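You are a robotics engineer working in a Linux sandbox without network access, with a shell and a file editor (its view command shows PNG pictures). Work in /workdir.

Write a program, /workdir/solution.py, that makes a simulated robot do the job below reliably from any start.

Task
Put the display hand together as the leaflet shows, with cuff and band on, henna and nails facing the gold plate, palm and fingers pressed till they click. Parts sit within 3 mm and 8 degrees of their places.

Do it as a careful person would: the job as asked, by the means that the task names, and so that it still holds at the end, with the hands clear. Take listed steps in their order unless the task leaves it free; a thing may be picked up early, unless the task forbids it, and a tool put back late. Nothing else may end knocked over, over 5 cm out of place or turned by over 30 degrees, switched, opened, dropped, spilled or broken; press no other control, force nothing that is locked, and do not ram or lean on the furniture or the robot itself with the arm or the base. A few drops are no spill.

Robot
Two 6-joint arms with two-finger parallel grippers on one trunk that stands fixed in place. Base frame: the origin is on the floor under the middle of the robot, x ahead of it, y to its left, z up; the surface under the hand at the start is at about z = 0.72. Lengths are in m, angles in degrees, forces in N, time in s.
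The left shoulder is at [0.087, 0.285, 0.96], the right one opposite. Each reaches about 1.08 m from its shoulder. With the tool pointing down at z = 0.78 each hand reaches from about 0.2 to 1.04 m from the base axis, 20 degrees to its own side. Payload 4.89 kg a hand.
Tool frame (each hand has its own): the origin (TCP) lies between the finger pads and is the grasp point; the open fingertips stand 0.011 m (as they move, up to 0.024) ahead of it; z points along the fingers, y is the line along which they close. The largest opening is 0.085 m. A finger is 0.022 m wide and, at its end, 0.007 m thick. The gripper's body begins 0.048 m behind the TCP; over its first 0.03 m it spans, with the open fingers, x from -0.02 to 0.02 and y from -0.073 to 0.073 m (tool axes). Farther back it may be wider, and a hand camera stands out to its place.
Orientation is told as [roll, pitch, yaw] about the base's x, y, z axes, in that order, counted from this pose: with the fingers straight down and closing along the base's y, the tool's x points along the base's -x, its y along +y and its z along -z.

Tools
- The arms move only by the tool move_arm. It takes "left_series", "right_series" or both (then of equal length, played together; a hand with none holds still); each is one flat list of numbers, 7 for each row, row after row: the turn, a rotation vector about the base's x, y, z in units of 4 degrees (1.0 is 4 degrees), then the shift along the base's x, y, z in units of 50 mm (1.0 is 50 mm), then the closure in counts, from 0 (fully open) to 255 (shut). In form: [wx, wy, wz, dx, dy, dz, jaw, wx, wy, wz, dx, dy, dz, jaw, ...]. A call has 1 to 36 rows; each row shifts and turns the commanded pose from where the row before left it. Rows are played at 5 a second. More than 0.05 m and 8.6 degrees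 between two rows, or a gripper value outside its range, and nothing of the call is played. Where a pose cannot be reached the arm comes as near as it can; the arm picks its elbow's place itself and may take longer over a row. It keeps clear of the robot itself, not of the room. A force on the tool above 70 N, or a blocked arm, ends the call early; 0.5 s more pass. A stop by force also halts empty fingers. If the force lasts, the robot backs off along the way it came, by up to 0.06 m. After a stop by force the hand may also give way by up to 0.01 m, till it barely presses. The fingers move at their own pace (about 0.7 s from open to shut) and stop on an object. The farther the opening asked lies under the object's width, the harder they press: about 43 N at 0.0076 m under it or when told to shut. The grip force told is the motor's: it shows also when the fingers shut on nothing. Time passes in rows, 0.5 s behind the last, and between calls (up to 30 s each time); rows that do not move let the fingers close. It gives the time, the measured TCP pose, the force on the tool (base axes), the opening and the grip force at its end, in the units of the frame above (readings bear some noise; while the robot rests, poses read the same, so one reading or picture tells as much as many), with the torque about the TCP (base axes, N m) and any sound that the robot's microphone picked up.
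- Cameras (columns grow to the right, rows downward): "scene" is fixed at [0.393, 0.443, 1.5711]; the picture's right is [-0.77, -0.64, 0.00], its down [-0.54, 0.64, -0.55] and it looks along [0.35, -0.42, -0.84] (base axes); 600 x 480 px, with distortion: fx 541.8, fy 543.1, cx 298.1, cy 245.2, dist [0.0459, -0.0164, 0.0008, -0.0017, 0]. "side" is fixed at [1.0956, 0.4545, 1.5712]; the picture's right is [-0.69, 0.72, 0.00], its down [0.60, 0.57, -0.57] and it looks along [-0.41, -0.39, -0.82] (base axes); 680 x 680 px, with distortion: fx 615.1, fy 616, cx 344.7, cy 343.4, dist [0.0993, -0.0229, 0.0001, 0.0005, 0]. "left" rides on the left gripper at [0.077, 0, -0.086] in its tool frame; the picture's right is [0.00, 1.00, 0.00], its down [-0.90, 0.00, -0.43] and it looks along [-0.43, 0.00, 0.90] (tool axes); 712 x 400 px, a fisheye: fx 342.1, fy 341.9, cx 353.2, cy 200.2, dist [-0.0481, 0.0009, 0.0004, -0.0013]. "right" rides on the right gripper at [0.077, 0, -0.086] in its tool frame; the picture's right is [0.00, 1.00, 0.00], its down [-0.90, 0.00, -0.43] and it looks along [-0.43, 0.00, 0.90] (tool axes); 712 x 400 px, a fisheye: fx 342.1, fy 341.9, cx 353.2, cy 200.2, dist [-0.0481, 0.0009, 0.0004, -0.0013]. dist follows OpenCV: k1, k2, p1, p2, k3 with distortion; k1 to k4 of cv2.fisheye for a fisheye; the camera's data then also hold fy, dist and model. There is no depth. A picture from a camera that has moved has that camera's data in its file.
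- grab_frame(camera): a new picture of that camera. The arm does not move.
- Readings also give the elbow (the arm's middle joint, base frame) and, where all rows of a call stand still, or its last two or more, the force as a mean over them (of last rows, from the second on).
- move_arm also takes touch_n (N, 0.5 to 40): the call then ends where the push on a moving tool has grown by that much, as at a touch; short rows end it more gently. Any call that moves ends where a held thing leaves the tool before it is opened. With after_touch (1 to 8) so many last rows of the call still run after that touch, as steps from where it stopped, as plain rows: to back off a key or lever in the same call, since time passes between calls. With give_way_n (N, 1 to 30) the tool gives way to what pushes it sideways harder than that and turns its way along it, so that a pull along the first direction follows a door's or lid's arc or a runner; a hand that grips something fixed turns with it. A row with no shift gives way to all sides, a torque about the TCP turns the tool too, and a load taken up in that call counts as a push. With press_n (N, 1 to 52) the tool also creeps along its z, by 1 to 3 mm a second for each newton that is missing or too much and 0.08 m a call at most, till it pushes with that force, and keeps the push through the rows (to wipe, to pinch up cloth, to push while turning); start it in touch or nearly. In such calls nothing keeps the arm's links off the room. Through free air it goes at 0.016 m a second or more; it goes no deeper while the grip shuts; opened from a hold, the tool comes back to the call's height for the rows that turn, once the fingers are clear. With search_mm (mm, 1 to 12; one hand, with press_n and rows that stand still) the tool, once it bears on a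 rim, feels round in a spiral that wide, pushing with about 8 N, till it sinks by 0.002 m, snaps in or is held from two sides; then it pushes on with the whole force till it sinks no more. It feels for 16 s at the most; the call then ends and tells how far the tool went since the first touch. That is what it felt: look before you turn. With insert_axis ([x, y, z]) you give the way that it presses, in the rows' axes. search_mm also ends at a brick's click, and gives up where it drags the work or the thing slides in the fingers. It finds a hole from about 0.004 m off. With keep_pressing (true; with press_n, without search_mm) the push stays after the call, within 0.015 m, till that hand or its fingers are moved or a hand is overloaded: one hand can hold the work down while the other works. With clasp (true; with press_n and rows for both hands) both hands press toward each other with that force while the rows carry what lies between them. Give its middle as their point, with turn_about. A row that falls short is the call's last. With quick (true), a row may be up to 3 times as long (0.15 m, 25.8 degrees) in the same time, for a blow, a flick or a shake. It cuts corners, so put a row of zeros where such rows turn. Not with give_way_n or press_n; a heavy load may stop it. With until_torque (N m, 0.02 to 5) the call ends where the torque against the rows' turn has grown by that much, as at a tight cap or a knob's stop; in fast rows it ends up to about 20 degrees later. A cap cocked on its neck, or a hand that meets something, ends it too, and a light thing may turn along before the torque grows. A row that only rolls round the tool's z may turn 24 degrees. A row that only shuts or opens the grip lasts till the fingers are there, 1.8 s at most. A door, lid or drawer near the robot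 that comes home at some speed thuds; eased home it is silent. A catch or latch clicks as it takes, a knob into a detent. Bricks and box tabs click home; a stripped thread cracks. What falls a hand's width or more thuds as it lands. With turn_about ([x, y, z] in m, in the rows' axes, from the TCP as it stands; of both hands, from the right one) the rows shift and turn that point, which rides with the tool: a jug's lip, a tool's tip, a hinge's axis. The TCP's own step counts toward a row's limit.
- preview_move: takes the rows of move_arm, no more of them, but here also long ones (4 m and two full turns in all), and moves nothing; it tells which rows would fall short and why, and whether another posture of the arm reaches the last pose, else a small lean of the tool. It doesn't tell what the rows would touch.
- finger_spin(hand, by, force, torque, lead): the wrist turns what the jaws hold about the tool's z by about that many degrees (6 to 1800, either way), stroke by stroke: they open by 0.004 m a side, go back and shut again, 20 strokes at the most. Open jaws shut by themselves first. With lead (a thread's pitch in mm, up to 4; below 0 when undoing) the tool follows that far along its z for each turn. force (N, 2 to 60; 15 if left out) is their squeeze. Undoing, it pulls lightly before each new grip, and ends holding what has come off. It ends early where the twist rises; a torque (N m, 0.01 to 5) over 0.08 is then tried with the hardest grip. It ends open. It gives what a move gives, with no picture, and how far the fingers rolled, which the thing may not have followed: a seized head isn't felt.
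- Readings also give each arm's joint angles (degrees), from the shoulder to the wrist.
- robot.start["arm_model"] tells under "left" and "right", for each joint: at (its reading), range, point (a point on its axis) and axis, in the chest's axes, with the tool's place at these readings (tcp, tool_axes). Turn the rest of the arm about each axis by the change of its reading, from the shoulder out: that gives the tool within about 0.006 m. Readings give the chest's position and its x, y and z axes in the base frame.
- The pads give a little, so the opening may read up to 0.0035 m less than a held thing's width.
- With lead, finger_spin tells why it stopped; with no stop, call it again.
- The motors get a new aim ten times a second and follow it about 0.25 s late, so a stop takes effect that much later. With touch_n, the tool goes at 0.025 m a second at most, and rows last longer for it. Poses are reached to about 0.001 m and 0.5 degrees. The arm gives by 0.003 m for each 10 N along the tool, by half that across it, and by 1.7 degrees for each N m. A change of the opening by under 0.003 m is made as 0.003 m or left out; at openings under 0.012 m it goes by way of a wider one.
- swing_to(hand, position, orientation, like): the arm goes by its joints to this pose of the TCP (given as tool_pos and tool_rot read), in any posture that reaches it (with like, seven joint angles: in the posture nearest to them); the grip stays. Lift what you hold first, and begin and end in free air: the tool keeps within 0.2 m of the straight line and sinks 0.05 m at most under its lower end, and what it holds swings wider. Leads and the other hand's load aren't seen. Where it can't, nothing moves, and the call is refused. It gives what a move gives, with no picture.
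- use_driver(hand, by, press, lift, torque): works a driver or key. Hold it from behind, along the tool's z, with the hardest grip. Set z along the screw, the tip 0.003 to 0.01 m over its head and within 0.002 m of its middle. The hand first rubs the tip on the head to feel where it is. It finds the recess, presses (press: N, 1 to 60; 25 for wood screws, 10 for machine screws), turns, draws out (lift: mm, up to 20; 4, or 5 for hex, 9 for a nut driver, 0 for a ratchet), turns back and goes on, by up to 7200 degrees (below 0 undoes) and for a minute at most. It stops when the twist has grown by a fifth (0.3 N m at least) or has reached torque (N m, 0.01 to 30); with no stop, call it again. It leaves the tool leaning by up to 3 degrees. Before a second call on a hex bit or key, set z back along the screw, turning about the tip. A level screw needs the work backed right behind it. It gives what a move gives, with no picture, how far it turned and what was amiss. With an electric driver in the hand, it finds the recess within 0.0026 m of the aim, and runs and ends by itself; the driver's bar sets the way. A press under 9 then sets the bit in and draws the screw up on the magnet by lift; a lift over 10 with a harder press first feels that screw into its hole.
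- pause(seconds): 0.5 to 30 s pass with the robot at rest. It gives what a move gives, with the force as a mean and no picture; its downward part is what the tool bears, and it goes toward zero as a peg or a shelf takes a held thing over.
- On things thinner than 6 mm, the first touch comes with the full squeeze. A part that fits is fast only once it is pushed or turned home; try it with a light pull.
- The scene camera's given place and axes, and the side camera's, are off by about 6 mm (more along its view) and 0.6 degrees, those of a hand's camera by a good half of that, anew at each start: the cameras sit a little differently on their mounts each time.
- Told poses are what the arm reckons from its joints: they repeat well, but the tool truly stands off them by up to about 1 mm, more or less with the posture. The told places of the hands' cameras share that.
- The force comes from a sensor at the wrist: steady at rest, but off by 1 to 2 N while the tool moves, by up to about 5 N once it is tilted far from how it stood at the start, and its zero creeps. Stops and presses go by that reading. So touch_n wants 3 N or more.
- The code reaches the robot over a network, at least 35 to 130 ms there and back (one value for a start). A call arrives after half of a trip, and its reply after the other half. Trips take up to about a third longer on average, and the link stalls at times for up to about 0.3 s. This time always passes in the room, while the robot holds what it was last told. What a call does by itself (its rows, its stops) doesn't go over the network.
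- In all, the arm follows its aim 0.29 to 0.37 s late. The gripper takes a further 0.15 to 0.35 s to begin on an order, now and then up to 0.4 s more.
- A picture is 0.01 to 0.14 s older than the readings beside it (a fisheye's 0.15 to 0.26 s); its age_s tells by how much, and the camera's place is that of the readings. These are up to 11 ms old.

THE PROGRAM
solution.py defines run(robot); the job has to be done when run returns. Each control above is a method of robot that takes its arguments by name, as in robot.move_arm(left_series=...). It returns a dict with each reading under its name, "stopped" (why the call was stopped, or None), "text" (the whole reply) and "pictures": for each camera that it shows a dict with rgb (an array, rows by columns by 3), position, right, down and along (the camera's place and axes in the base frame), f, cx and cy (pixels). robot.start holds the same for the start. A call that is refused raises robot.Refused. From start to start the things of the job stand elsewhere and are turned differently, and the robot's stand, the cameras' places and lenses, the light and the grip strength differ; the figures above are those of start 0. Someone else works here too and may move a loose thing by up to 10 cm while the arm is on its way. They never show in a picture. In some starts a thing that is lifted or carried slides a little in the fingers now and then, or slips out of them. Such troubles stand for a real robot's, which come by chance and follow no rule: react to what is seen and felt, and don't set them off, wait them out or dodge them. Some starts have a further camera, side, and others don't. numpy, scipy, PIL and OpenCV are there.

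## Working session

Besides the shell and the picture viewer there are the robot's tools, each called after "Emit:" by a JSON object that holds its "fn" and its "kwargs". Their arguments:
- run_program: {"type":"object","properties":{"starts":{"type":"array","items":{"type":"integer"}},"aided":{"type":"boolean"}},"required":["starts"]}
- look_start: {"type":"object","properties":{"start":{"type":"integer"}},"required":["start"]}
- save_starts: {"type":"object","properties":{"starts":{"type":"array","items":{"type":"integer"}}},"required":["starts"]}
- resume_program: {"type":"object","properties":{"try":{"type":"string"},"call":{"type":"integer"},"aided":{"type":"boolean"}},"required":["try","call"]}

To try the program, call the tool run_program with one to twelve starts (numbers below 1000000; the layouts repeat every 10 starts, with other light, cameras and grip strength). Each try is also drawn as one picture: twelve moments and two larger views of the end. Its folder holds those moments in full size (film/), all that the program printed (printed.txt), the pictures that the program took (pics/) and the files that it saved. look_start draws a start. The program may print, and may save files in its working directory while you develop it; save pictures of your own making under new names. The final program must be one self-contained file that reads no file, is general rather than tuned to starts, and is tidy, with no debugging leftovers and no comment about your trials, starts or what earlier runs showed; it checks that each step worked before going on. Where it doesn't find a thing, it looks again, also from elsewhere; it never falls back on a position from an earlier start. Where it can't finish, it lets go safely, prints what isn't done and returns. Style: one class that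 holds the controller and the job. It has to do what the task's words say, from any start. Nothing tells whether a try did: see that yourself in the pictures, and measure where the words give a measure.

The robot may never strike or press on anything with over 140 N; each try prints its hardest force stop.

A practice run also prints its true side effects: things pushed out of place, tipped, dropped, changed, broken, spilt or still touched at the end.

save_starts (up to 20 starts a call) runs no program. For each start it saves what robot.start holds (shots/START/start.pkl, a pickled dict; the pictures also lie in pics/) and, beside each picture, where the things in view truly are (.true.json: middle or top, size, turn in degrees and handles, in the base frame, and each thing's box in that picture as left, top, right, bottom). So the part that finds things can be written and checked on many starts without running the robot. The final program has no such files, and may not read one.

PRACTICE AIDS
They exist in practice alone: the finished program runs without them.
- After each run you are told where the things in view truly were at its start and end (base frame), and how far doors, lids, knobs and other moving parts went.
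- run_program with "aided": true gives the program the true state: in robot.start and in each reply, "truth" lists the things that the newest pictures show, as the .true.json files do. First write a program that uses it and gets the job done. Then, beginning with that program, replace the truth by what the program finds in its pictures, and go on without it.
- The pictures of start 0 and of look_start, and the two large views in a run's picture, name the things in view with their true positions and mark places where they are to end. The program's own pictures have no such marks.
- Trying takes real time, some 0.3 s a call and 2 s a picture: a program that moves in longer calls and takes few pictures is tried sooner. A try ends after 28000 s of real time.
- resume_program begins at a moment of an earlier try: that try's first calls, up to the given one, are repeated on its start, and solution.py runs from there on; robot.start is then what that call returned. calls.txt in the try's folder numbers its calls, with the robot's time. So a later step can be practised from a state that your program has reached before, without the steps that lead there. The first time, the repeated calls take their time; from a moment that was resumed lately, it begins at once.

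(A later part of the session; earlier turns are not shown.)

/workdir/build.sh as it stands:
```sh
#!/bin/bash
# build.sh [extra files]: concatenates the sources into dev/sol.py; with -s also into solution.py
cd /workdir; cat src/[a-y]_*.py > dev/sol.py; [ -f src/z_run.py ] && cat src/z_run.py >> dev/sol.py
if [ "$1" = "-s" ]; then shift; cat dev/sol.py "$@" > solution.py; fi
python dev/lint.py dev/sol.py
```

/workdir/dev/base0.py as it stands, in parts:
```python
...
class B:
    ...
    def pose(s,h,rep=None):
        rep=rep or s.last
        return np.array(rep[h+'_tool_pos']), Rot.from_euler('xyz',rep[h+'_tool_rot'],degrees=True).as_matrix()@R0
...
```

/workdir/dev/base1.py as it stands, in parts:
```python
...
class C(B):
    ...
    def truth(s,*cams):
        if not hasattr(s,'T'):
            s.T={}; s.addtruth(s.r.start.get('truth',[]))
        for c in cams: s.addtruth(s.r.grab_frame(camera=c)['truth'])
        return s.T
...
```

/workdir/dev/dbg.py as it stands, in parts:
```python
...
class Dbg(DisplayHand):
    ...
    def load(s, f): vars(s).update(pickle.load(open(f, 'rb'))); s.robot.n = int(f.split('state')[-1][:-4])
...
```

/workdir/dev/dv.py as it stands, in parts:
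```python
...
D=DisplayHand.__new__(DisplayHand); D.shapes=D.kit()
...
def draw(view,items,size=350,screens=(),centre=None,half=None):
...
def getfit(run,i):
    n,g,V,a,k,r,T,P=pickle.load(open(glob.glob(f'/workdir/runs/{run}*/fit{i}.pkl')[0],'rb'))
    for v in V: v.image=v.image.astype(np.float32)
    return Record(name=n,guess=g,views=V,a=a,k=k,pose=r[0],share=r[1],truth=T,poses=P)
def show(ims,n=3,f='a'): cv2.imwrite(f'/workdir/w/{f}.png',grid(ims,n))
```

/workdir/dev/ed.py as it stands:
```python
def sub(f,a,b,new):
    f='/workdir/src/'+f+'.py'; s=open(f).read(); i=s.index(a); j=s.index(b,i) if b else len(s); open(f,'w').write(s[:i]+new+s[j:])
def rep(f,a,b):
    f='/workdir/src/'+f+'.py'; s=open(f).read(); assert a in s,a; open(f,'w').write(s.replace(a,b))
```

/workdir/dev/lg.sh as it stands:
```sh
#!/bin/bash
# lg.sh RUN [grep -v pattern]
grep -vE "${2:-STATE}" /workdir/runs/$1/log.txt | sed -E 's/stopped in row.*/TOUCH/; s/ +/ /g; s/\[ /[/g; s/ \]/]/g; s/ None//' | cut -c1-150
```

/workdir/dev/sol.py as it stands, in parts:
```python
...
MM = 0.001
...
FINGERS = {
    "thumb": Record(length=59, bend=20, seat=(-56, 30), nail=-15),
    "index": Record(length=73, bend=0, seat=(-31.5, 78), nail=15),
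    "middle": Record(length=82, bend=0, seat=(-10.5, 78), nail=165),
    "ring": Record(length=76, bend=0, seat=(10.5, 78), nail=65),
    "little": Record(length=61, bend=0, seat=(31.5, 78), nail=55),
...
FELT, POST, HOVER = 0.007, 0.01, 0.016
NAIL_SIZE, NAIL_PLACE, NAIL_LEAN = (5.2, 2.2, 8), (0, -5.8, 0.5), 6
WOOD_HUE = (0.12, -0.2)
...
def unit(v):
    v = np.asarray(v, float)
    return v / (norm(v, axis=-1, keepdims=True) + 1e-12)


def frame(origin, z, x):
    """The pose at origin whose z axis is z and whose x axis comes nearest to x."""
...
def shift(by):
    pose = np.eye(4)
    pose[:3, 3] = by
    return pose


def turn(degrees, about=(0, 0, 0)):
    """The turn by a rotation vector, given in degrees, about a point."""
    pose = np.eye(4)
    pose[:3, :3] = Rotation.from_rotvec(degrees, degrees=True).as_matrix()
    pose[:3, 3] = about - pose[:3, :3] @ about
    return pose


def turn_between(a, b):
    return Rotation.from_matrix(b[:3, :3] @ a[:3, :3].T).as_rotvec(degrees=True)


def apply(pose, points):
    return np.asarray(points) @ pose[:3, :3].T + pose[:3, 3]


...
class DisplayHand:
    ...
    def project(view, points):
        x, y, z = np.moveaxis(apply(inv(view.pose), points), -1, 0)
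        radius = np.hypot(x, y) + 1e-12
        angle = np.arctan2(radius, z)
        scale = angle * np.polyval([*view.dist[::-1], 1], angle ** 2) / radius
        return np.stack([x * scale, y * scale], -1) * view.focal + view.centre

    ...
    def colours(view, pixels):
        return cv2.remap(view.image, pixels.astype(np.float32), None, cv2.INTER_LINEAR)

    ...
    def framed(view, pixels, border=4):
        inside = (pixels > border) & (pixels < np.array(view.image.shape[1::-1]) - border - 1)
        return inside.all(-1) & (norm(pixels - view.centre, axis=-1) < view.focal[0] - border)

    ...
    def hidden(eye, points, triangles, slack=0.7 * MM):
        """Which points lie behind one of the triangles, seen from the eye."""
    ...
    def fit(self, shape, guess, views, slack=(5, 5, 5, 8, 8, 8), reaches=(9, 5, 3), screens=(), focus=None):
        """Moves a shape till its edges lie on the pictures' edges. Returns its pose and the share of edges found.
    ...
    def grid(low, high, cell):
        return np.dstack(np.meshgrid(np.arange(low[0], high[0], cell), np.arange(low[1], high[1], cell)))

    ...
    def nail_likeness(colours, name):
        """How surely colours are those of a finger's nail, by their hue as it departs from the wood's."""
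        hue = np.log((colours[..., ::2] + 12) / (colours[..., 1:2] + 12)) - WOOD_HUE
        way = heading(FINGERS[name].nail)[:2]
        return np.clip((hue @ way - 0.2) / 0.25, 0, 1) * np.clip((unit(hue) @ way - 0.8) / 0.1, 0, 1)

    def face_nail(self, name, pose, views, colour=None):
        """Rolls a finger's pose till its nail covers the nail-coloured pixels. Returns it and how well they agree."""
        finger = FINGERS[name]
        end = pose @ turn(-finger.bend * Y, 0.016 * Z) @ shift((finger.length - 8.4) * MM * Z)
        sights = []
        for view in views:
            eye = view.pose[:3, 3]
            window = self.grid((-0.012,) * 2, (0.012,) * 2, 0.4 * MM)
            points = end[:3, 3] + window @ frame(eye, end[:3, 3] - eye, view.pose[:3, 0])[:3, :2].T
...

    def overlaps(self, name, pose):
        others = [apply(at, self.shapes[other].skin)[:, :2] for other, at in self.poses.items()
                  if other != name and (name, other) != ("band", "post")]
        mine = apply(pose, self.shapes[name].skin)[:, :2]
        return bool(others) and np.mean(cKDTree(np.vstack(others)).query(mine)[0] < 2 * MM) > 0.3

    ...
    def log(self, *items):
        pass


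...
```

```bash
cd /workdir/dev && cat > n1.py <<'E'
from dv import *
def crop(v,c,half,size=260):
    c=D.project(v,c); k=size/(2*half); M=np.array([[k,0,size/2-k*c[0]],[0,k,size/2-k*c[1]]])
    return cv2.warpAffine(v.image[...,::-1].clip(0,255).astype(np.uint8),M,(size,size),flags=cv2.INTER_CUBIC)
if __name__=='__main__':
  ims=[]
  for run,ids in (('021_start2',(96,134,160,206,258)),('021_start6',(122,160,186,228,273))):
    for k in (0,1):
      for i in ids:
        f=getfit(run,i); fg=FINGERS[f.name]
        end=f.pose@turn(-fg.bend*Y,0.016*Z)@shift((fg.length-8.4)*MM*Z)
        V=sorted(f.views,key=lambda v:v.pose[0,3]); v=V[k]
        e=v.pose[:3,3]-end[:3,3]
        print(run,f.name,k,round(np.degrees(np.arctan2(e[1],e[0]))),round(np.degrees(np.arcsin(e[2]/norm(e)))),round(norm(e),3),f.truth[f.name]['yaw'],D.project(v,end[:3,3]))
        ims.append(crop(v,end[:3,3],32))
  show(ims,5)
E
python n1.py; python - <<'E'
import pickle,sys
sys.path.insert(0,'/workdir/dev')
from dv import *
f=getfit('021_start2',258)
for k,t in f.truth.items(): print(k,t)
E
```

```text
021_start2 thumb 0 120 22 0.158 168.0 [341.45 105.61]
021_start2 index 0 117 23 0.152 -178.0 [354.66 109.66]
021_start2 middle 0 118 23 0.152 172.0 [354.13 108.95]
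021_start2 ring 0 118 23 0.153 -177.0 [354.63 108.83]
021_start2 little 0 118 22 0.152 -174.0 [353.12 105.98]
021_start2 thumb 1 65 23 0.153 168.0 [337.37 110.34]
021_start2 index 1 62 22 0.154 -178.0 [353.07 107.41]
021_start2 middle 1 62 23 0.153 172.0 [353.33 110.03]
021_start2 ring 1 62 23 0.153 -177.0 [351.24 108.95]
021_start2 little 1 62 23 0.152 -174.0 [352.3 110.8]
021_start6 thumb 0 122 22 0.156 -174.0 [336.04 106.92]
021_start6 index 0 118 23 0.152 -178.0 [353.51 109.51]
021_start6 middle 0 119 23 0.152 175.0 [353.6  107.94]
021_start6 ring 0 119 22 0.152 -180.0 [351.58 105.05]
021_start6 little 0 119 23 0.152 -177.0 [351.84 106.85]
021_start6 thumb 1 65 24 0.148 -174.0 [338.77 113.82]
021_start6 index 1 63 22 0.152 -178.0 [353.68 108.  ]
021_start6 middle 1 63 23 0.153 175.0 [351.44 109.81]
021_start6 ring 1 63 23 0.153 -180.0 [353.51 110.64]
021_start6 little 1 63 23 0.152 -177.0 [352.65 111.55]
stand {'name': 'wrist stand', 'centre': [0.46, 0.271, 0.759], 'size': [0.12, 0.1, 0.078], 'yaw': 180.0, 'tilt': 0, 'foot_top_z': [0.72, 0.798]}
cuff {'name': 'jewelled cuff', 'centre': [0.46, 0.272, 0.748], 'size': [0.061, 0.061, 0.016], 'yaw': 174.0, 'tilt': 0, 'foot_top_z': [0.74, 0.756]}
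band {'name': 'wedding band', 'centre': [0.461, 0.052, 0.731], 'size': [0.022, 0.022, 0.008], 'yaw': 0.0, 'tilt': 0, 'foot_top_z': [0.727, 0.735]}
palm {'name': 'wooden palm', 'centre': [0.472, 0.271, 0.831], 'size': [0.111, 0.024, 0.09], 'yaw': 179.0, 'tilt': 0, 'foot_top_z': [0.786, 0.876]}
thumb {'name': 'wooden thumb', 'centre': [0.52, 0.269, 0.845], 'size': [0.029, 0.019, 0.058], 'yaw': 168.0, 'tilt': 0, 'foot_top_z': [0.816, 0.874]}
index {'name': 'wooden index finger', 'centre': [0.491, 0.27, 0.901], 'size': [0.019, 0.019, 0.073], 'yaw': -178.0, 'tilt': 0, 'foot_top_z': [0.864, 0.937]}
middle {'name': 'wooden middle finger', 'centre': [0.47, 0.271, 0.905], 'size': [0.019, 0.019, 0.082], 'yaw': 172.0, 'tilt': 0, 'foot_top_z': [0.864, 0.946]}
ring {'name': 'wooden ring finger', 'centre': [0.449, 0.271, 0.902], 'size': [0.019, 0.019, 0.076], 'yaw': -177.0, 'tilt': 0, 'foot_top_z': [0.864, 0.94]}
little {'name': 'wooden little finger', 'centre': [0.429, 0.271, 0.895], 'size': [0.019, 0.019, 0.061], 'yaw': -174.0, 'tilt': 0, 'foot_top_z': [0.864, 0.925]}
leaflet {'name': 'crank leaflet', 'centre': [0.573, 0.341, 0.483], 'size': [0.42, 0.193, 0.265], 'yaw': 180.0, 'tilt': 0, 'foot_top_z': [0.35, 0.615]}
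board {'name': 'blue felt board', 'centre': [0.79, 0.02, 0.731], 'size': [0.7, 0.29, 0.022], 'yaw': 180.0, 'tilt': 0, 'foot_top_z': [0.72, 0.742]}
pile {'name': 'teal pile', 'centre': [0.321, -0.088, 0.77], 'size': [0.163, 0.178, 0.02], 'yaw': 0.0, 'tilt': 0, 'foot_top_z': [0.76, 0.78]}
t-shirt {'name': 'folded baby t-shirt', 'centre': [0.323, -0.081, 0.75], 'size': [0.163, 0.178, 0.02], 'yaw': 1.0, 'tilt': 0, 'foot_top_z': [0.738, 0.762]}
basket {'name': 'pink washing basket', 'centre': [1.26, -0.085, 0.75], 'size': [0.195, 0.26, 0.06], 'yaw': 0.0, 'tilt': 0, 'foot_top_z': [0.72, 0.78]}
```

View /workdir/w/a.png

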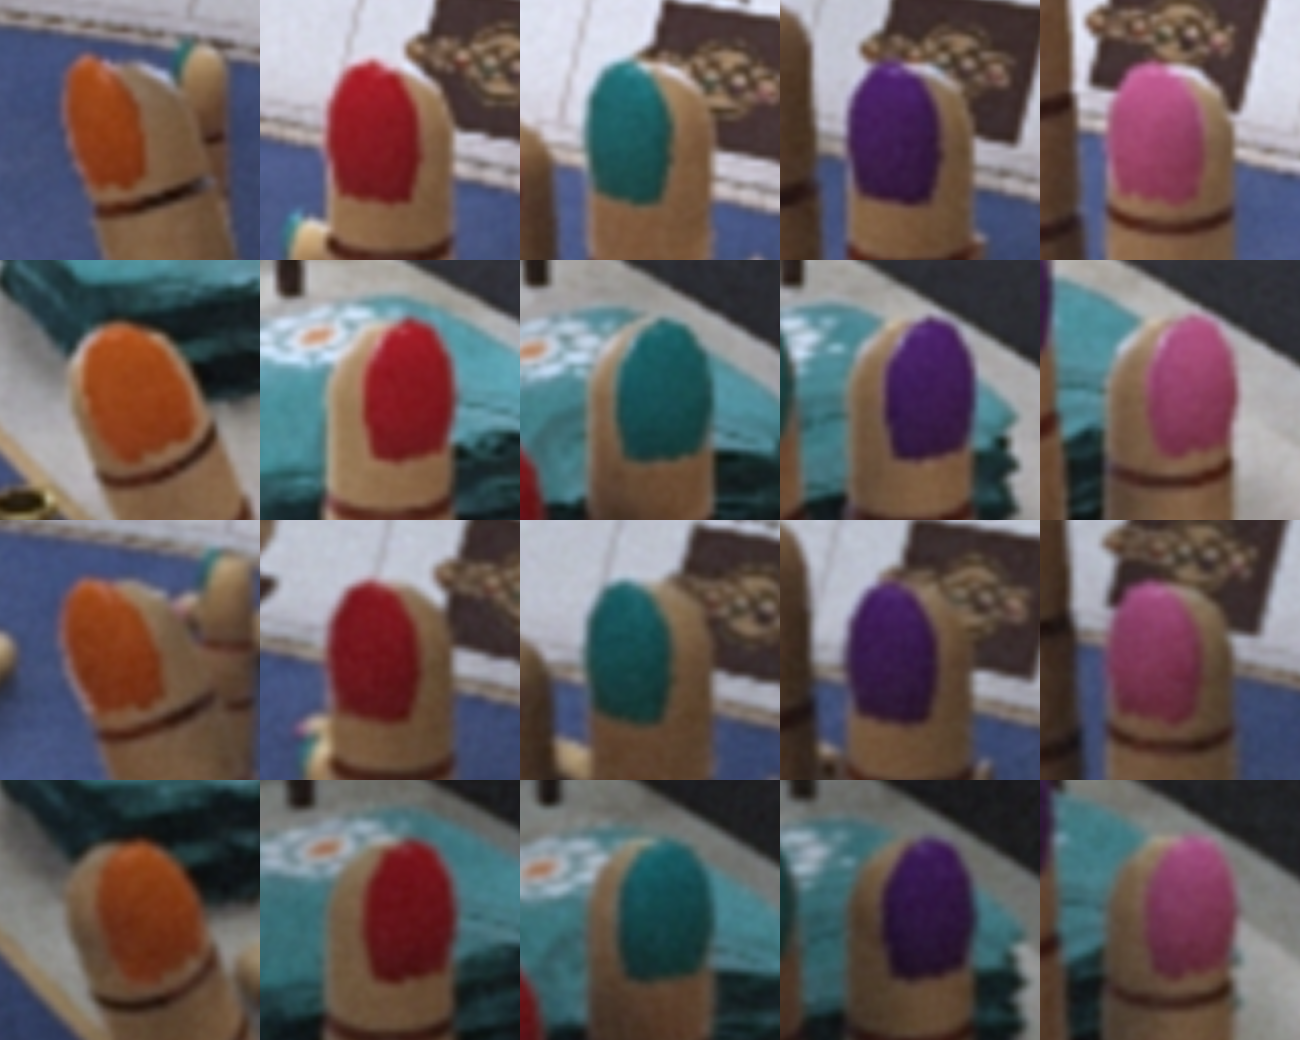

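```bash
cd /workdir/dev && cat > n2.py <<'E'
from dv import *
import re
data=[]
for run in ('019_start1','020_start1','020_start2','021_start2','021_start6'):
    lines=open(f'/workdir/runs/{run}/log.txt').read().split('\n'); ho={}
    for l in lines:
        w=l.split()
        if len(w)<4 or w[3] not in FINGERS: continue
        i=int(w[1][1:])
        if w[2]=='nail':
            f=getfit(run,i); ho[w[3]]=(i,f)
        if w[2]=='seated':
            f=getfit(run,i)
            if f.name!=w[3] or f.truth[f.name]['tilt']>3: continue
            yaw=np.degrees(np.arctan2(f.pose[1,0],f.pose[0,0])); t=(f.truth[f.name]['yaw']-yaw+180)%360-180
            data.append(Record(kind='seat',run=run,i=i,name=f.name,views=f.views,pose=f.pose,roll=t,yaw=f.truth[f.name]['yaw'],guess=f.guess,k=f.k))
            if w[3] in ho:
                j,g=ho.pop(w[3]); p,a=D.face_nail(g.name,g.pose,g.views)
                data.append(Record(kind='hand',run=run,i=j,name=g.name,views=g.views,pose=p,roll=(f.truth[f.name]['yaw'])%360-180))
for d in data: print(d.kind,d.run,d.i,d.name,len(d.views),round(d.roll,1),end=' | ')
pickle.dump(data,open('/tmp/nails.pkl','wb'))
from n1 import crop
ims=[]
for d in data:
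    if d.kind=='hand':
        fg=FINGERS[d.name]; end=d.pose@turn(-fg.bend*Y,0.016*Z)@shift((fg.length-8.4)*MM*Z); ims.append(crop(d.views[-1],end[:3,3],36))
show(ims,5)
E
python n2.py
```

```text
seat 019_start1 113 thumb 2 3.9 | hand 019_start1 47 thumb 1 22.0 | seat 019_start1 116 thumb 2 2.0 | seat 019_start1 131 index 2 -15.2 | hand 019_start1 122 index 1 0.0 | seat 019_start1 134 index 2 -8.2 | seat 019_start1 137 index 2 -5.2 | seat 019_start1 140 index 2 -10.2 | seat 019_start1 143 index 2 -11.2 | seat 019_start1 156 middle 2 -11.2 | seat 019_start1 159 middle 2 -2.2 | seat 019_start1 162 middle 2 -0.2 | seat 019_start1 165 middle 2 0.8 | seat 021_start2 92 thumb 2 -11.2 | hand 021_start2 78 thumb 1 -13.0 | seat 021_start2 96 thumb 2 -9.4 | seat 021_start2 122 index 2 -15.9 | hand 021_start2 108 index 1 -16.0 | seat 021_start2 126 index 2 -4.9 | seat 021_start2 130 index 2 2.1 | seat 021_start2 134 index 2 2.1 | seat 021_start2 152 middle 2 -13.0 | seat 021_start2 156 middle 2 -8.0 | seat 021_start2 160 middle 2 -8.0 | seat 021_start2 186 ring 2 -15.9 | hand 021_start2 172 ring 1 -16.0 | seat 021_start2 190 ring 2 -6.0 | seat 021_start2 194 ring 2 -3.0 | seat 021_start2 198 ring 2 -0.1 | seat 021_start2 202 ring 2 3.0 | seat 021_start2 206 ring 2 3.0 | seat 021_start2 242 little 2 -14.9 | hand 021_start2 218 little 1 -15.0 | seat 021_start2 246 little 2 -4.0 | seat 021_start2 250 little 2 3.0 | seat 021_start2 254 little 2 5.9 | seat 021_start2 258 little 2 6.0 | seat 021_start6 114 thumb 2 4.5 | hand 021_start6 90 thumb 1 10.0 | seat 021_start6 118 thumb 2 4.4 | seat 021_start6 122 thumb 2 3.3 | seat 021_start6 148 index 2 -14.6 | hand 021_start6 134 index 1 -14.0 | seat 021_start6 152 index 2 -4.6 | seat 021_start6 156 index 2 1.4 | seat 021_start6 160 index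 2 1.4 | seat 021_start6 178 middle 2 -13.6 | seat 021_start6 182 middle 2 -5.6 | seat 021_start6 186 middle 2 -5.6 | seat 021_start6 212 ring 2 -15.6 | hand 021_start6 198 ring 1 -15.0 | seat 021_start6 216 ring 2 -4.6 | seat 021_start6 220 ring 2 -3.6 | seat 021_start6 224 ring 2 -0.6 | seat 021_start6 228 ring 2 -0.5 | seat 021_start6 261 little 2 -15.4 | hand 021_start6 247 little 1 -15.0 | seat 021_start6 265 little 2 -3.6 | seat 021_start6 269 little 2 3.4 | seat 021_start6 273 little 2 2.4 | 
```

View /workdir/w/a.png

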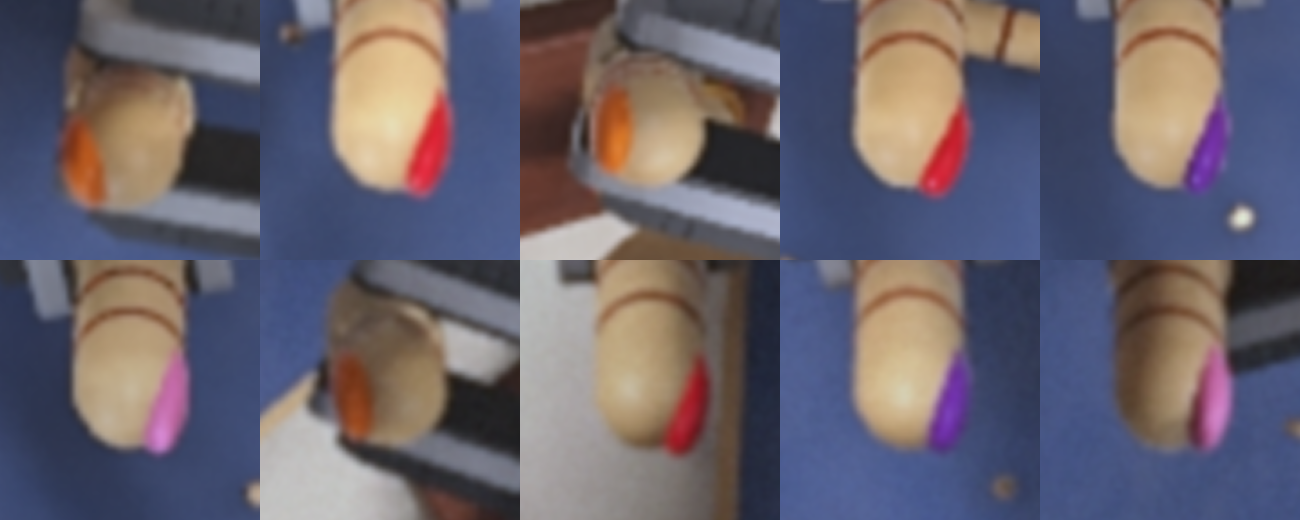

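```bash
cd /workdir/dev && cat > n3.py <<'E'
from dv import *
data=pickle.load(open('/tmp/nails.pkl','rb'))
def prep(name,pose,views):
    finger = FINGERS[name]
    end = pose @ turn(-finger.bend * Y, 0.016 * Z) @ shift((finger.length - 8.4) * MM * Z)
    sights = []
    for view in views:
        eye = view.pose[:3, 3]
        window = D.grid((-0.012,) * 2, (0.012,) * 2, 0.4 * MM)
        points = end[:3, 3] + window @ frame(eye, end[:3, 3] - eye, view.pose[:3, 0])[:3, :2].T
        pixels = D.project(view, points)
        col=D.colours(view, pixels).reshape(-1,3)
        points = points.reshape(-1, 3)
        ways = unit(points - eye)
        seen = D.framed(view, pixels).ravel() & ~D.hidden(eye, points, view.screens)
        sights.append((apply(inv(end), points) / MM, ways @ end[:3, :3], col, seen))
    points, ways, col, seen = map(np.concatenate, zip(*sights))
    wood = np.full(len(points), -40.0)
    for _ in range(40):
        at = points + wood[:, None] * ways
        wood += np.minimum(norm(np.maximum(at * [1, 1, 0.91], [-np.inf, -np.inf, 0]), axis=1) - 6.95, 5)
    return Record(points=points,ways=ways,col=col,seen=seen,wood=wood,like=D.nail_likeness(col,name))
def nail(s,P,roll):
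    local = np.diag(1 / np.append(P[:3], 1)) @ inv(turn(roll * Z) @ shift((0,*P[3:5])) @ turn(P[5] * X))
    start, way = apply(local, s.points), s.ways @ local[:3, :3].T
    a, b = np.sum(way * way, 1), np.sum(start * way, 1)
    inside = 1 - np.sum(start * start, 1) + b * b / a
    entry = -b / a - np.sqrt(np.maximum(inside, 0) / a)
    return np.clip(0.5 + 3 * inside, 0, 1) * np.clip(0.5 + 3 * (s.wood - entry), 0, 1)
def unmix(s,cover):
    on=s.seen&(s.wood<15)
    basis=np.array([np.average(s.col,0,w*on+1e-9) for w in (cover*s.like,(1-cover)*(1-s.like))])
    ab=np.maximum(s.col@np.linalg.pinv(basis),0)
    return ab[:,0]/(ab.sum(1)+1e-6),on
P0=np.array([5.2,2.2,8,-5.8,0.5,6])
if __name__=='__main__':
  for d in data:
    if d.name=='thumb' and d.kind=='seat':
        d.pose,_=D.fit(D.shapes['thumb'],d.guess,d.views,(2,2,2,.01,.01,8),**d.k); yaw=np.degrees(np.arctan2(d.pose[1,0],d.pose[0,0])); d.roll=(d.yaw-yaw+180)%360-180; print('thumb locked',d.run,d.i,d.yaw,round(yaw,1))
    d.s=prep(d.name,d.pose,d.views); d.u,d.on=unmix(d.s,nail(d.s,P0,d.roll if d.name!='thumb' else 0))
  use=[d for d in data if d.name!='thumb' and d.run[:3]=='021']
  def res(P,kinds): return np.concatenate([((nail(d.s,P,d.roll)-np.where(d.on,d.u,d.s.like))*(d.on|(d.name!='middle')))[d.s.seen]*(2 if d.kind=='hand' else 1) for d in use if d.kind in kinds])
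  for kinds in (['seat'],['seat','hand']):
    r=least_squares(res,P0*[1,1,1,1,1,-1],args=(kinds,),diff_step=1e-2,x_scale=[1,1,1,1,1,5]); P=r.x; print(P,r.cost,0.5*np.sum(res(P0,kinds)**2))
    for d in data:
        rr=np.arange(-40,40,.5); n=3600
        C=np.array([(nail(d.s,P,r)-d.u)**2*d.on for r in rr])
        print(d.kind[0],d.run[-1],d.name[0],round(d.roll),'e %.1f'%(rr[C.sum(1).argmin()]-d.roll),[round(rr[C[:,k*n:k*n+n].sum(1).argmin()]-d.roll) for k in range(len(d.views))],end=' | ')
    print()
E
python n3.py
```

```text
thumb locked 019_start1 113 -158.0 -155.3
thumb locked 019_start1 116 -163.0 -160.9
thumb locked 021_start2 92 167.0 169.6
thumb locked 021_start2 96 168.0 170.1
thumb locked 021_start6 114 -170.0 -168.8
thumb locked 021_start6 118 -174.0 -173.8
thumb locked 021_start6 122 -174.0 -173.8
[ 5.52  2.52  9.22 -4.56  0.38 -3.54] 1448.0557688725821 5545.29020215434
s 1 t -3 e 0.7 [1, 1] | h 1 t 22 e -1.0 [-1] | s 1 t -2 e 3.1 [3, 5] | s 1 i -15 e 4.7 [7, -24] | h 1 i 0 e -13.5 [-14] | s 1 i -8 e 2.7 [5, -31] | s 1 i -5 e 5.2 [5, 5] | s 1 i -10 e 6.7 [7, 2] | s 1 i -11 e 3.7 [6, -29] | s 1 m -11 e -4.3 [-2, -23] | s 1 m -2 e -7.3 [-2, -19] | s 1 m 0 e -5.3 [0, -20] | s 1 m 1 e -5.8 [0, -22] | s 2 t -3 e 2.1 [-1, 4] | h 2 t -13 e 6.0 [6] | s 2 t -2 e 1.6 [3, -1] | s 2 i -16 e 1.4 [-1, 2] | h 2 i -16 e -2.0 [-2] | s 2 i -5 e 0.4 [3, -3] | s 2 i 2 e 0.9 [-2, 3] | s 2 i 2 e -1.1 [2, -3] | s 2 m -13 e -0.5 [-1, -1] | s 2 m -8 e 0.5 [1, 0] | s 2 m -8 e 0.5 [0, 0] | s 2 r -16 e 0.4 [0, 0] | h 2 r -16 e 3.0 [3] | s 2 r -6 e -1.0 [0, -2] | s 2 r -3 e -1.5 [-3, 0] | s 2 r 0 e -0.9 [0, -3] | s 2 r 3 e -2.5 [-3, 1] | s 2 r 3 e -2.0 [1, -3] | s 2 l -15 e -1.6 [0, -3] | h 2 l -15 e 2.5 [2] | s 2 l -4 e -0.0 [-2, 1] | s 2 l 3 e 0.0 [1, -2] | s 2 l 6 e -1.9 [-2, 0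] | s 2 l 6 e -1.5 [1, -2] | s 6 t -1 e -0.8 [-2, 2] | h 6 t 10 e -3.5 [-4] | s 6 t 0 e -0.3 [2, -2] | s 6 t 0 e 0.2 [-1, 2] | s 6 i -15 e 0.6 [-3, 4] | h 6 i -14 e 3.5 [4] | s 6 i -5 e 0.6 [4, -3] | s 6 i 1 e 1.1 [-2, 4] | s 6 i 1 e -0.4 [3, -2] | s 6 m -14 e 0.1 [-1, 1] | s 6 m -6 e -0.9 [-1, -1] | s 6 m -6 e -0.9 [-1, -1] | s 6 r -16 e 0.6 [0, 1] | h 6 r -15 e 0.5 [0] | s 6 r -5 e -1.9 [-1, -3] | s 6 r -4 e -1.4 [-2, -1] | s 6 r -1 e -1.4 [0, -2] | s 6 r -1 e -0.5 [-1, 0] | s 6 l -15 e -0.1 [-2, 0] | h 6 l -15 e 2.5 [2] | s 6 l -4 e -0.9 [0, -2] | s 6 l 3 e -0.9 [-3, 0] | s 6 l 2 e 0.6 [2, -1] | 
[ 5.58  3.02  9.47 -4.42  0.25 -0.12] 2010.471724742933 7723.198798623562
s 1 t -3 e 1.2 [1, 1] | h 1 t 22 e 2.5 [2] | s 1 t -2 e 3.6 [3, 8] | s 1 i -15 e 3.7 [7, -25] | h 1 i 0 e -14.5 [-14] | s 1 i -8 e 1.7 [5, -27] | s 1 i -5 e 4.7 [5, 4] | s 1 i -10 e 5.7 [7, 4] | s 1 i -11 e 4.2 [6, -29] | s 1 m -11 e -4.8 [-2, -22] | s 1 m -2 e -8.3 [-3, -21] | s 1 m 0 e -5.3 [0, -22] | s 1 m 1 e -6.8 [0, -23] | s 2 t -3 e 1.6 [-1, 3] | h 2 t -13 e 8.0 [8] | s 2 t -2 e 1.1 [2, 0] | s 2 i -16 e 0.4 [-1, 1] | h 2 i -16 e -3.5 [-4] | s 2 i -5 e -0.6 [2, -3] | s 2 i 2 e -0.1 [-1, 2] | s 2 i 2 e -0.6 [2, -2] | s 2 m -13 e -1.5 [-1, -2] | s 2 m -8 e -0.5 [-1, -1] | s 2 m -8 e -0.5 [1, -1] | s 2 r -16 e -0.6 [0, -1] | h 2 r -16 e 2.0 [2] | s 2 r -6 e -1.5 [0, -2] | s 2 r -3 e -2.0 [-2, -2] | s 2 r 0 e -1.4 [-1, -2] | s 2 r 3 e -1.5 [-3, 0] | s 2 r 3 e -1.0 [0, -2] | s 2 l -15 e -0.6 [-1, -3] | h 2 l -15 e 1.0 [1] | s 2 l -4 e -0.0 [-1, 0] | s 2 l 3 e -1.0 [0, -1] | s 2 l 6 e -0.9 [-1, -1] | s 2 l 6 e -0.5 [0, -1] | s 6 t -1 e -0.3 [-2, 1] | h 6 t 10 e -4.5 [-4] | s 6 t 0 e 0.2 [1, -2] | s 6 t 0 e 0.2 [-1, 1] | s 6 i -15 e -0.4 [-2, 3] | h 6 i -14 e 0.5 [0] | s 6 i -5 e -0.4 [3, -2] | s 6 i 1 e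 0.6 [-1, 4] | s 6 i 1 e 0.1 [2, -1] | s 6 m -14 e 0.6 [-2, 1] | s 6 m -6 e -1.4 [0, -2] | s 6 m -6 e -1.4 [-3, 0] | s 6 r -16 e 0.1 [1, 0] | h 6 r -15 e 0.5 [0] | s 6 r -5 e -2.4 [-1, -2] | s 6 r -4 e -1.9 [-1, -2] | s 6 r -1 e -1.4 [-1, -1] | s 6 r -1 e -1.0 [0, -1] | s 6 l -15 e -1.1 [-1, -1] | h 6 l -15 e 1.0 [1] | s 6 l -4 e -1.4 [-1, -2] | s 6 l 3 e -1.4 [-2, 0] | s 6 l 2 e 0.1 [1, 0] | 
```

```bash
cd /workdir/dev && cat ed.py && python - <<'E'
from ed import *
sub('h_find','    def face_nail(','    def overlaps(','''    def fingertip_sights(self, end, views):
        """Rays at a fingertip (a point in mm and a way, in the tip's frame), their colours, and where they meet wood."""
        window, sights = self.grid((-0.012,) * 2, (0.012,) * 2, 0.4 * MM), []
        for view in views:
            eye = view.pose[:3, 3]
            points = end[:3, 3] + window @ frame(eye, end[:3, 3] - eye, view.pose[:3, 0])[:3, :2].T
            pixels = self.project(view, points)
            seen = self.framed(view, pixels)
            seen[seen] = ~self.hidden(eye, points[seen], view.screens)
            sights.append((points[seen], unit(points[seen] - eye), self.colours(view, pixels)[seen]))
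        points, ways, colours = map(np.concatenate, zip(*sights))
        points, ways, wood = apply(inv(end), points) / MM, ways @ end[:3, :3], np.full(len(points), -40.0)
        for _ in range(40):
            at = points + wood[:, None] * ways
            wood += np.minimum(norm(np.maximum(at * [1, 1, 0.91], [-np.inf, -np.inf, 0]), axis=1) - 6.95, 5)
        return points, ways, colours, wood

    def face_nail(self, name, pose, views):
        """Rolls a finger's pose till its nail covers the nail-coloured pixels. Returns it and how well they agree."""
        finger = FINGERS[name]
        end = pose @ turn(-finger.bend * Y, 0.016 * Z) @ shift((finger.length - 8.4) * MM * Z)
        points, ways, colours, wood = self.fingertip_sights(end, views)

        def nail(roll):
            local = np.diag(1 / np.append(NAIL_SIZE, 1)) @ inv(turn(roll * Z) @ shift(NAIL_PLACE))
            start, way = apply(local, points), ways @ local[:3, :3].T
            a, b = np.sum(way * way, 1), np.sum(start * way, 1)
            inside = 1 - np.sum(start * start, 1) + b * b / a
            entry = -b / a - np.sqrt(np.maximum(inside, 0) / a)
            return np.clip(0.5 + 3 * inside, 0, 1) * np.clip(0.5 + 3 * (wood - entry), 0, 1)

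        covers = {roll: nail(roll) for roll in range(-180, 180, 6) if abs(roll) < 30 or not finger.bend}
        likeness = self.nail_likeness(colours, name) * np.max(list(covers.values()), 0)
        agreement, roll = max((2 * cover @ likeness / (cover @ cover + likeness @ likeness + 10), roll)
                              for roll, cover in covers.items())
        if agreement < 0.25:
            return pose, agreement
        # The border between varnish and wood tells the roll best, whatever is behind the finger.
        weights = np.where(wood < 15, 1, 0.03)
        pure = [np.average(colours, 0, weights * share + 1e-9)
                for share in (covers[roll] * likeness, (1 - covers[roll]) * (1 - likeness) * (wood < 15))]
        amounts = np.maximum(colours @ np.linalg.pinv(pure), 1e-6)
        varnish = np.where(wood < 15, amounts[:, 0] / amounts.sum(1), likeness)
        roll = min(roll + np.arange(-12, 12.1, 0.5), key=lambda roll: weights @ (nail(roll) - varnish) ** 2)
        return end @ turn(roll * Z) @ inv(end) @ pose, agreement

''')
rep('a_head','NAIL_SIZE, NAIL_PLACE, NAIL_LEAN = (5.2, 2.2, 8), (0, -5.8, 0.5), 6','NAIL_SIZE, NAIL_PLACE = (5.55, 3, 9.5), (0, -4.45, 0.25)')
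E
cd .. && ./build.sh | tail -3; cd dev; cat > n4.py <<'E'
from dv import *
data=pickle.load(open('/tmp/nails.pkl','rb'))
for d in data:
    if d.run[:3]!='021': continue
    if d.kind=='seat':
        p,sh=D.fit(D.shapes[d.name],d.guess,d.views,(2,2,2,.01,.01,8),**d.k); t=time.time(); p,a=D.face_nail(d.name,p,d.views)
        print('s',d.name[0],d.yaw,'%.1f a%.2f'%((np.degrees(np.arctan2(p[1,0],p[0,0]))-d.yaw+180)%360-180,a),end=' | ')
    else:
        p,a=D.face_nail(d.name,d.pose,d.views); print('H',d.name[0],'%.1f a%.2f'%(turn_between(d.pose,p)@p[:3,2]-d.roll,a),end=' | ')
print(time.time()-t)
from n1 import crop
ims=[]
for i in (273,303,602):
    f=getfit('021_start2',i)
    for v in f.views: ims+=[crop(v,apply(f.pose,D.shapes['band'].middle),42,320),draw(v,[(D.shapes['band'],f.pose)],320,centre=apply(f.pose,D.shapes['band'].middle),half=42,screens=f.k.get('screens',f.a[2] if len(f.a)>2 else ()))]
show(ims,4)
E
python n4.py
```

```text
def sub(f,a,b,new):
    f='/workdir/src/'+f+'.py'; s=open(f).read(); i=s.index(a); j=s.index(b,i) if b else len(s); open(f,'w').write(s[:i]+new+s[j:])
def rep(f,a,b):
    f='/workdir/src/'+f+'.py'; s=open(f).read(); assert a in s,a; open(f,'w').write(s.replace(a,b))
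s t 167.0 1.7 a0.95 | H t 6.9 a0.66 | s t 168.0 1.1 a0.93 | s i 164.0 0.9 a0.97 | H i -3.0 a0.90 | s i 175.0 -0.6 a0.97 | s i -178.0 0.4 a0.97 | s i -178.0 -0.1 a0.97 | s m 167.0 -0.5 a0.96 | s m 172.0 -0.5 a0.96 | s m 172.0 -1.0 a0.96 | s r 164.0 -0.1 a0.98 | H r 2.5 a0.93 | s r 174.0 -1.0 a0.98 | s r 177.0 -1.5 a0.98 | s r -180.0 -0.4 a0.98 | s r -177.0 -1.5 a0.97 | s r -177.0 -1.0 a0.98 | s l 165.0 -0.6 a0.98 | H l 1.5 a0.93 | s l 176.0 -0.0 a0.97 | s l -177.0 0.0 a0.98 | s l -174.0 -0.4 a0.97 | s l -174.0 -0.5 a0.98 | s t -170.0 -0.2 a0.96 | H t -3.9 a0.87 | s t -174.0 -0.3 a0.97 | s t -174.0 0.2 a0.96 | s i 166.0 -0.4 a0.97 | H i 1.0 a0.94 | s i 176.0 0.6 a0.96 | s i -178.0 0.6 a0.97 | s i -178.0 0.1 a0.97 | s m 167.0 0.1 a0.95 | s m 175.0 -0.9 a0.96 | s m 175.0 -1.4 a0.96 | s r 165.0 0.6 a0.97 | H r 1.0 a0.95 | s r 176.0 -1.4 a0.98 | s r 177.0 -1.4 a0.98 | s r -180.0 -0.9 a0.98 | s r -180.0 -1.0 a0.98 | s l 165.0 -0.6 a0.98 | H l 5.0 a0.96 | s l 177.0 -0.4 a0.98 | s l -176.0 -0.9 a0.98 | s l -177.0 1.1 a0.98 | 0.06756401062011719
```

View /workdir/w/a.png

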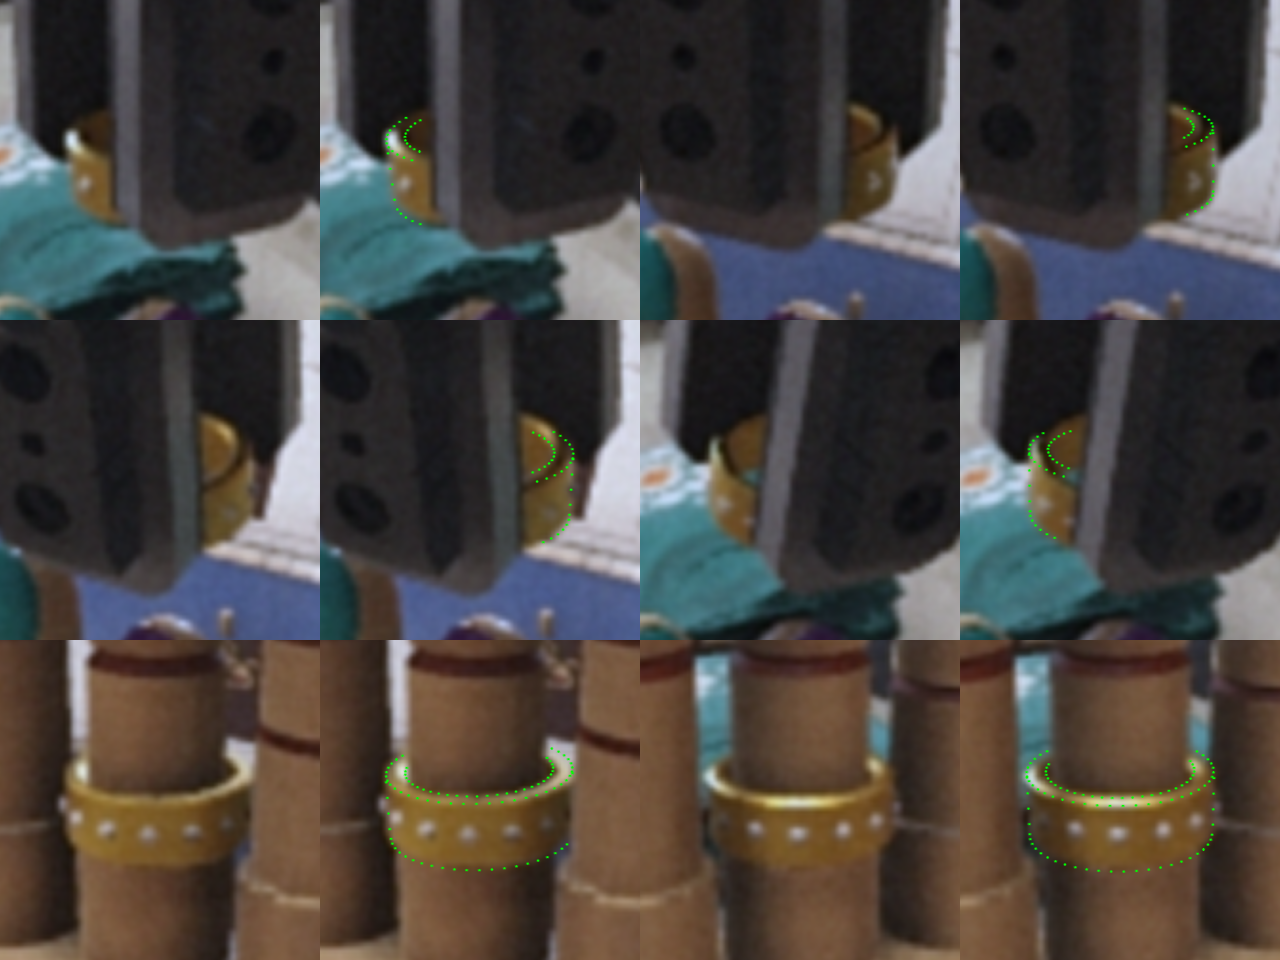

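```bash
cd /workdir && dev/lg.sh 021_start2 'STATE|register|push|nails|seated|watch|align|refit|confirm' | awk '$1<400' | cut -c1-130; sed -n '1303,1311p' runs/021_start2/calls.txt | cut -c1-260; dev/lg.sh 021_start6 'STATE|register|push|nails|seated|watch|align|refit' | awk '$1>1060 && $1<1180'
```

```text
1 f0 STEP first_look 1.2 1
63 f2 found stand err[-0.3 -0.1 0.7] yaw 111.3/111 tilt 0.2/0 0.7417 1.068
63 f2 found palm err[0.3 -0.9 0.6] yaw 16.1/16 tilt 90.2/90 0.7379 1.066
63 f2 found cuff err[0.2 -0.8 -0.4] yaw -0.0/25 tilt 7.4/9 0.74 0.9336
63 f2 found ring err[-0.8 -1. 1.] yaw 108.0/125 tilt 93.4/92 0.8431 1.399
63 f2 found little err[-0. -0.6 1.2] yaw 74.8/92 tilt 93.1/93 0.8417 1.351
63 f2 found index err[-0.1 0.5 1.6] yaw -145.9/27 tilt 90.7/91 0.7991 1.273
63 f2 found thumb err[-0.4 -0.9 0.9] yaw 132.2/131 tilt 88.4/90 0.8001 1.236
63 f2 found middle err[-0.4 -0.3 0.1] yaw 95.0/100 tilt 0.2/0 0.5283 0.9668
63 f2 found band err[-0.3 -0.5 -0.2] yaw -0.0/180 tilt 1.2/0 0.6625 0.9449
64 f2 STEP lay_out 126.3 132
78 f6 hold stand 0.0465 [-0.6 0.8 0.8]
82 f6 set_down stand [0.06 0.57 0.6]
108 f12 hold band 0.022 [-1.5 1.3 -0.6]
113 f12 set_down band [0.31 1.32 -0.17]
116 f12 STEP ('cuff',) 233 240
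132 f16 hold cuff 0.0605 [-2. 0. -0.6]
137 f16 set_down cuff [1.41 0.15 0.84]
157 f20 hold cuff 0.0605 [-1.1 0.3 0.4]
181 f30 lowered cuff 3.4 [-0.9 -0.4 -0.2]
192 f34 STEP ('palm',) 377.6 383
202 f38 TROUBLE the palm is not where it was
239 f39 stand stand err[0.7 0.1 -0.8] yaw 179.8/180 tilt 0.4/0 0.7616
239 f39 found palm err[0. -0.5 0.6] yaw 20.7/21 tilt 90.1/90 0.7793 1.135
239 f39 found ring err[-0.6 -1.1 0.6] yaw 117.8/125 tilt 92.4/92 0.8364 1.392
239 f39 found little err[0.2 -0.6 1.] yaw 78.2/92 tilt 91.9/93 0.8261 1.343
239 f39 found thumb err[-0.4 -0.8 1.] yaw 132.0/131 tilt 88.6/90 0.827 1.268
239 f39 found index err[0.1 0.8 2.] yaw -136.8/27 tilt 92.1/91 0.7395 1.184
239 f39 found middle err[-0.4 -0.2 -0.6] yaw 104.0/100 tilt 0.2/0 0.5903 1.068
239 f39 found band err[0.4 -0.5 0.6] yaw -0.0/0 tilt 0.8/0 0.7386 0.9775
243 f39 drag [-0.87 0.29 -0.46] [-95.26 55. -0.] [-2.3 0.1 0.6]
245 f39 dragged [-92.87 54.89 -0.36] [1.7 -1.6 5.3]
280 f40 stand stand err[0.4 -0.5 -0.8] yaw 179.7/180 tilt 0.4/0 0.7634
280 f40 found palm err[0.5 -0.3 1.4] yaw 21.1/21 tilt 88.5/90 0.7871 1.194
280 f40 found little err[-0.3 -0.7 1.1] yaw 76.8/92 tilt 93.2/93 0.8265 1.352
280 f40 found ring err[-0.8 -1. 0.7] yaw 95.6/125 tilt 92.7/92 0.7995 1.333
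280 f40 found thumb err[-0.1 -1. 1.3] yaw 131.9/131 tilt 89.0/90 0.8142 1.256
280 f40 found index err[-0.1 0.6 2.1] yaw -140.5/27 tilt 91.3/91 0.7435 1.199
280 f40 found middle err[-0.3 -0.3 -0.5] yaw 101.0/100 tilt 0.5/0 0.5913 1.094
293 f44 hold palm 0.078 [-0.8 -0.1 -0.1]
314 f52 hold palm 0.0241 [-1.9 -2.9 1.]
340 f62 lowered palm 2.441 [-1. -1. 0.5]
361 f66 STEP ('thumb',) 689.8 676
379 f70 hold thumb 0.0189 [-0.7 -0.7 0.6]
389 f77 nail thumb 0.5103 4.452
393 f78 nail thumb 0.4983 0.02437
1303 2057.8 s pause
1304 2057.8 s grab_frame
1305 2060.0 s move_arm
1306 2061.3 s move_arm
1307 2062.6 s move_arm
1308 2063.9 s move_arm
1309 2065.2 s move_arm
1310 2068.0 s move_arm
1311 2070.0 s pause
1065 f228 STEP ('little',) 1857 1728
1073 f230 confirm little err[-0.7 0.8 0.5] yaw 44.5/61 tilt 92.6/93 0.81
1076 f232 confirm little err[-0.7 0.8 0.7] yaw -58.9/61 tilt 93.3/93 0.7898
1083 f232 hold little 0.015 [0.1 -0.4 1.6]
1087 f232 set_down little [-0.31 0.03 10.08]
1094 f234 confirm little err[-15.3 -5.6 10.7] yaw 171.4/21 tilt 92.7/93 0.1643
1094 f234 TROUBLE the little is not where it was
1131 f235 stand stand err[-0.6 1. -1.] yaw -179.9/-180 tilt 0.1/0 0.7758
1131 f235 found little err[-1. -0. 1.4] yaw 20.1/21 tilt 91.1/93 0.7953 1.344
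1131 f235 found band err[-0.6 0.3 0.9] yaw -0.0/-8 tilt 0.7/0 0.6636 0.9365
1135 f237 confirm little err[-0.3 -0.9 1.] yaw 19.9/21 tilt 91.3/93 0.9047
1138 f239 confirm little err[-0.2 -1. 1.3] yaw 19.9/21 tilt 91.6/93 0.8702
1145 f239 hold little 0.0175 [0.2 -0.5 1.3]
1155 f246 nail little 0.8674 -1.5
1159 f247 nail little 0.7839 4.5
1166 f247 hold little 0.0147 [0.2 0. 0.2]
```

```bash
cd /workdir && dev/lg.sh 021_start2 'STATE|register|push|nails|seated|watch|align|refit' | awk '$1>850 && $1<930' | cut -c1-130;  cd dev; cat > b1.py <<'E'
from dv import *
from n1 import crop
ims=[]
for i in (358,363):
    f=getfit('021_start2',i); print(f.truth['band'],f.pose[:3,3])
    for v in f.views[-1:]: ims+=[crop(v,apply(f.pose,D.shapes['band'].middle),150,400)]
for i in (232,234):
    f=getfit('021_start6',i); print(f.truth['little'],apply(f.guess,D.shapes['little'].middle))
    for v in f.views[-1:]: ims+=[draw(v,[(D.shapes['little'],f.guess)],400,centre=apply(f.pose,D.shapes['little'].middle),half=150)]
show(ims,4)
E
python b1.py
```

```text
851 f206 STEP ('little',) 1383 1314
858 f208 confirm little err[-0.2 -1.1 0.4] yaw 76.3/92 tilt 93.3/93 0.8338
861 f210 confirm little err[-0.3 -0.9 1.] yaw 40.4/92 tilt 93.3/93 0.8077
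868 f210 hold little 0.0175 [-1.2 0.7 0.]
878 f217 nail little 0.6898 -9.501
882 f218 nail little 0.7143 4
889 f218 hold little 0.0143 [-1.1 1.8 -1.]
927 f238 lowered little 3.711 [-0.8 -2. 0.2]
{'name': 'wedding band', 'centre': [0.599, 0.19, 0.724], 'size': [0.022, 0.022, 0.008], 'yaw': 170.0, 'tilt': 0, 'foot_top_z': [0.72, 0.728]} [0.6  0.19 0.72]
{'name': 'wedding band', 'centre': [0.599, 0.19, 0.724], 'size': [0.022, 0.022, 0.008], 'yaw': 170.0, 'tilt': 0, 'foot_top_z': [0.72, 0.728]} [0.6  0.19 0.72]
{'name': 'wooden little finger', 'centre': [0.672, -0.031, 0.735], 'size': [0.019, 0.019, 0.061], 'yaw': 61.0, 'tilt': 93, 'foot_top_z': [0.721, 0.749]} [ 0.67 -0.03  0.74]
{'name': 'wooden little finger', 'centre': [0.633, 0.094, 0.735], 'size': [0.019, 0.019, 0.061], 'yaw': 21.0, 'tilt': 93, 'foot_top_z': [0.721, 0.749]} [0.62 0.09 0.75]
```

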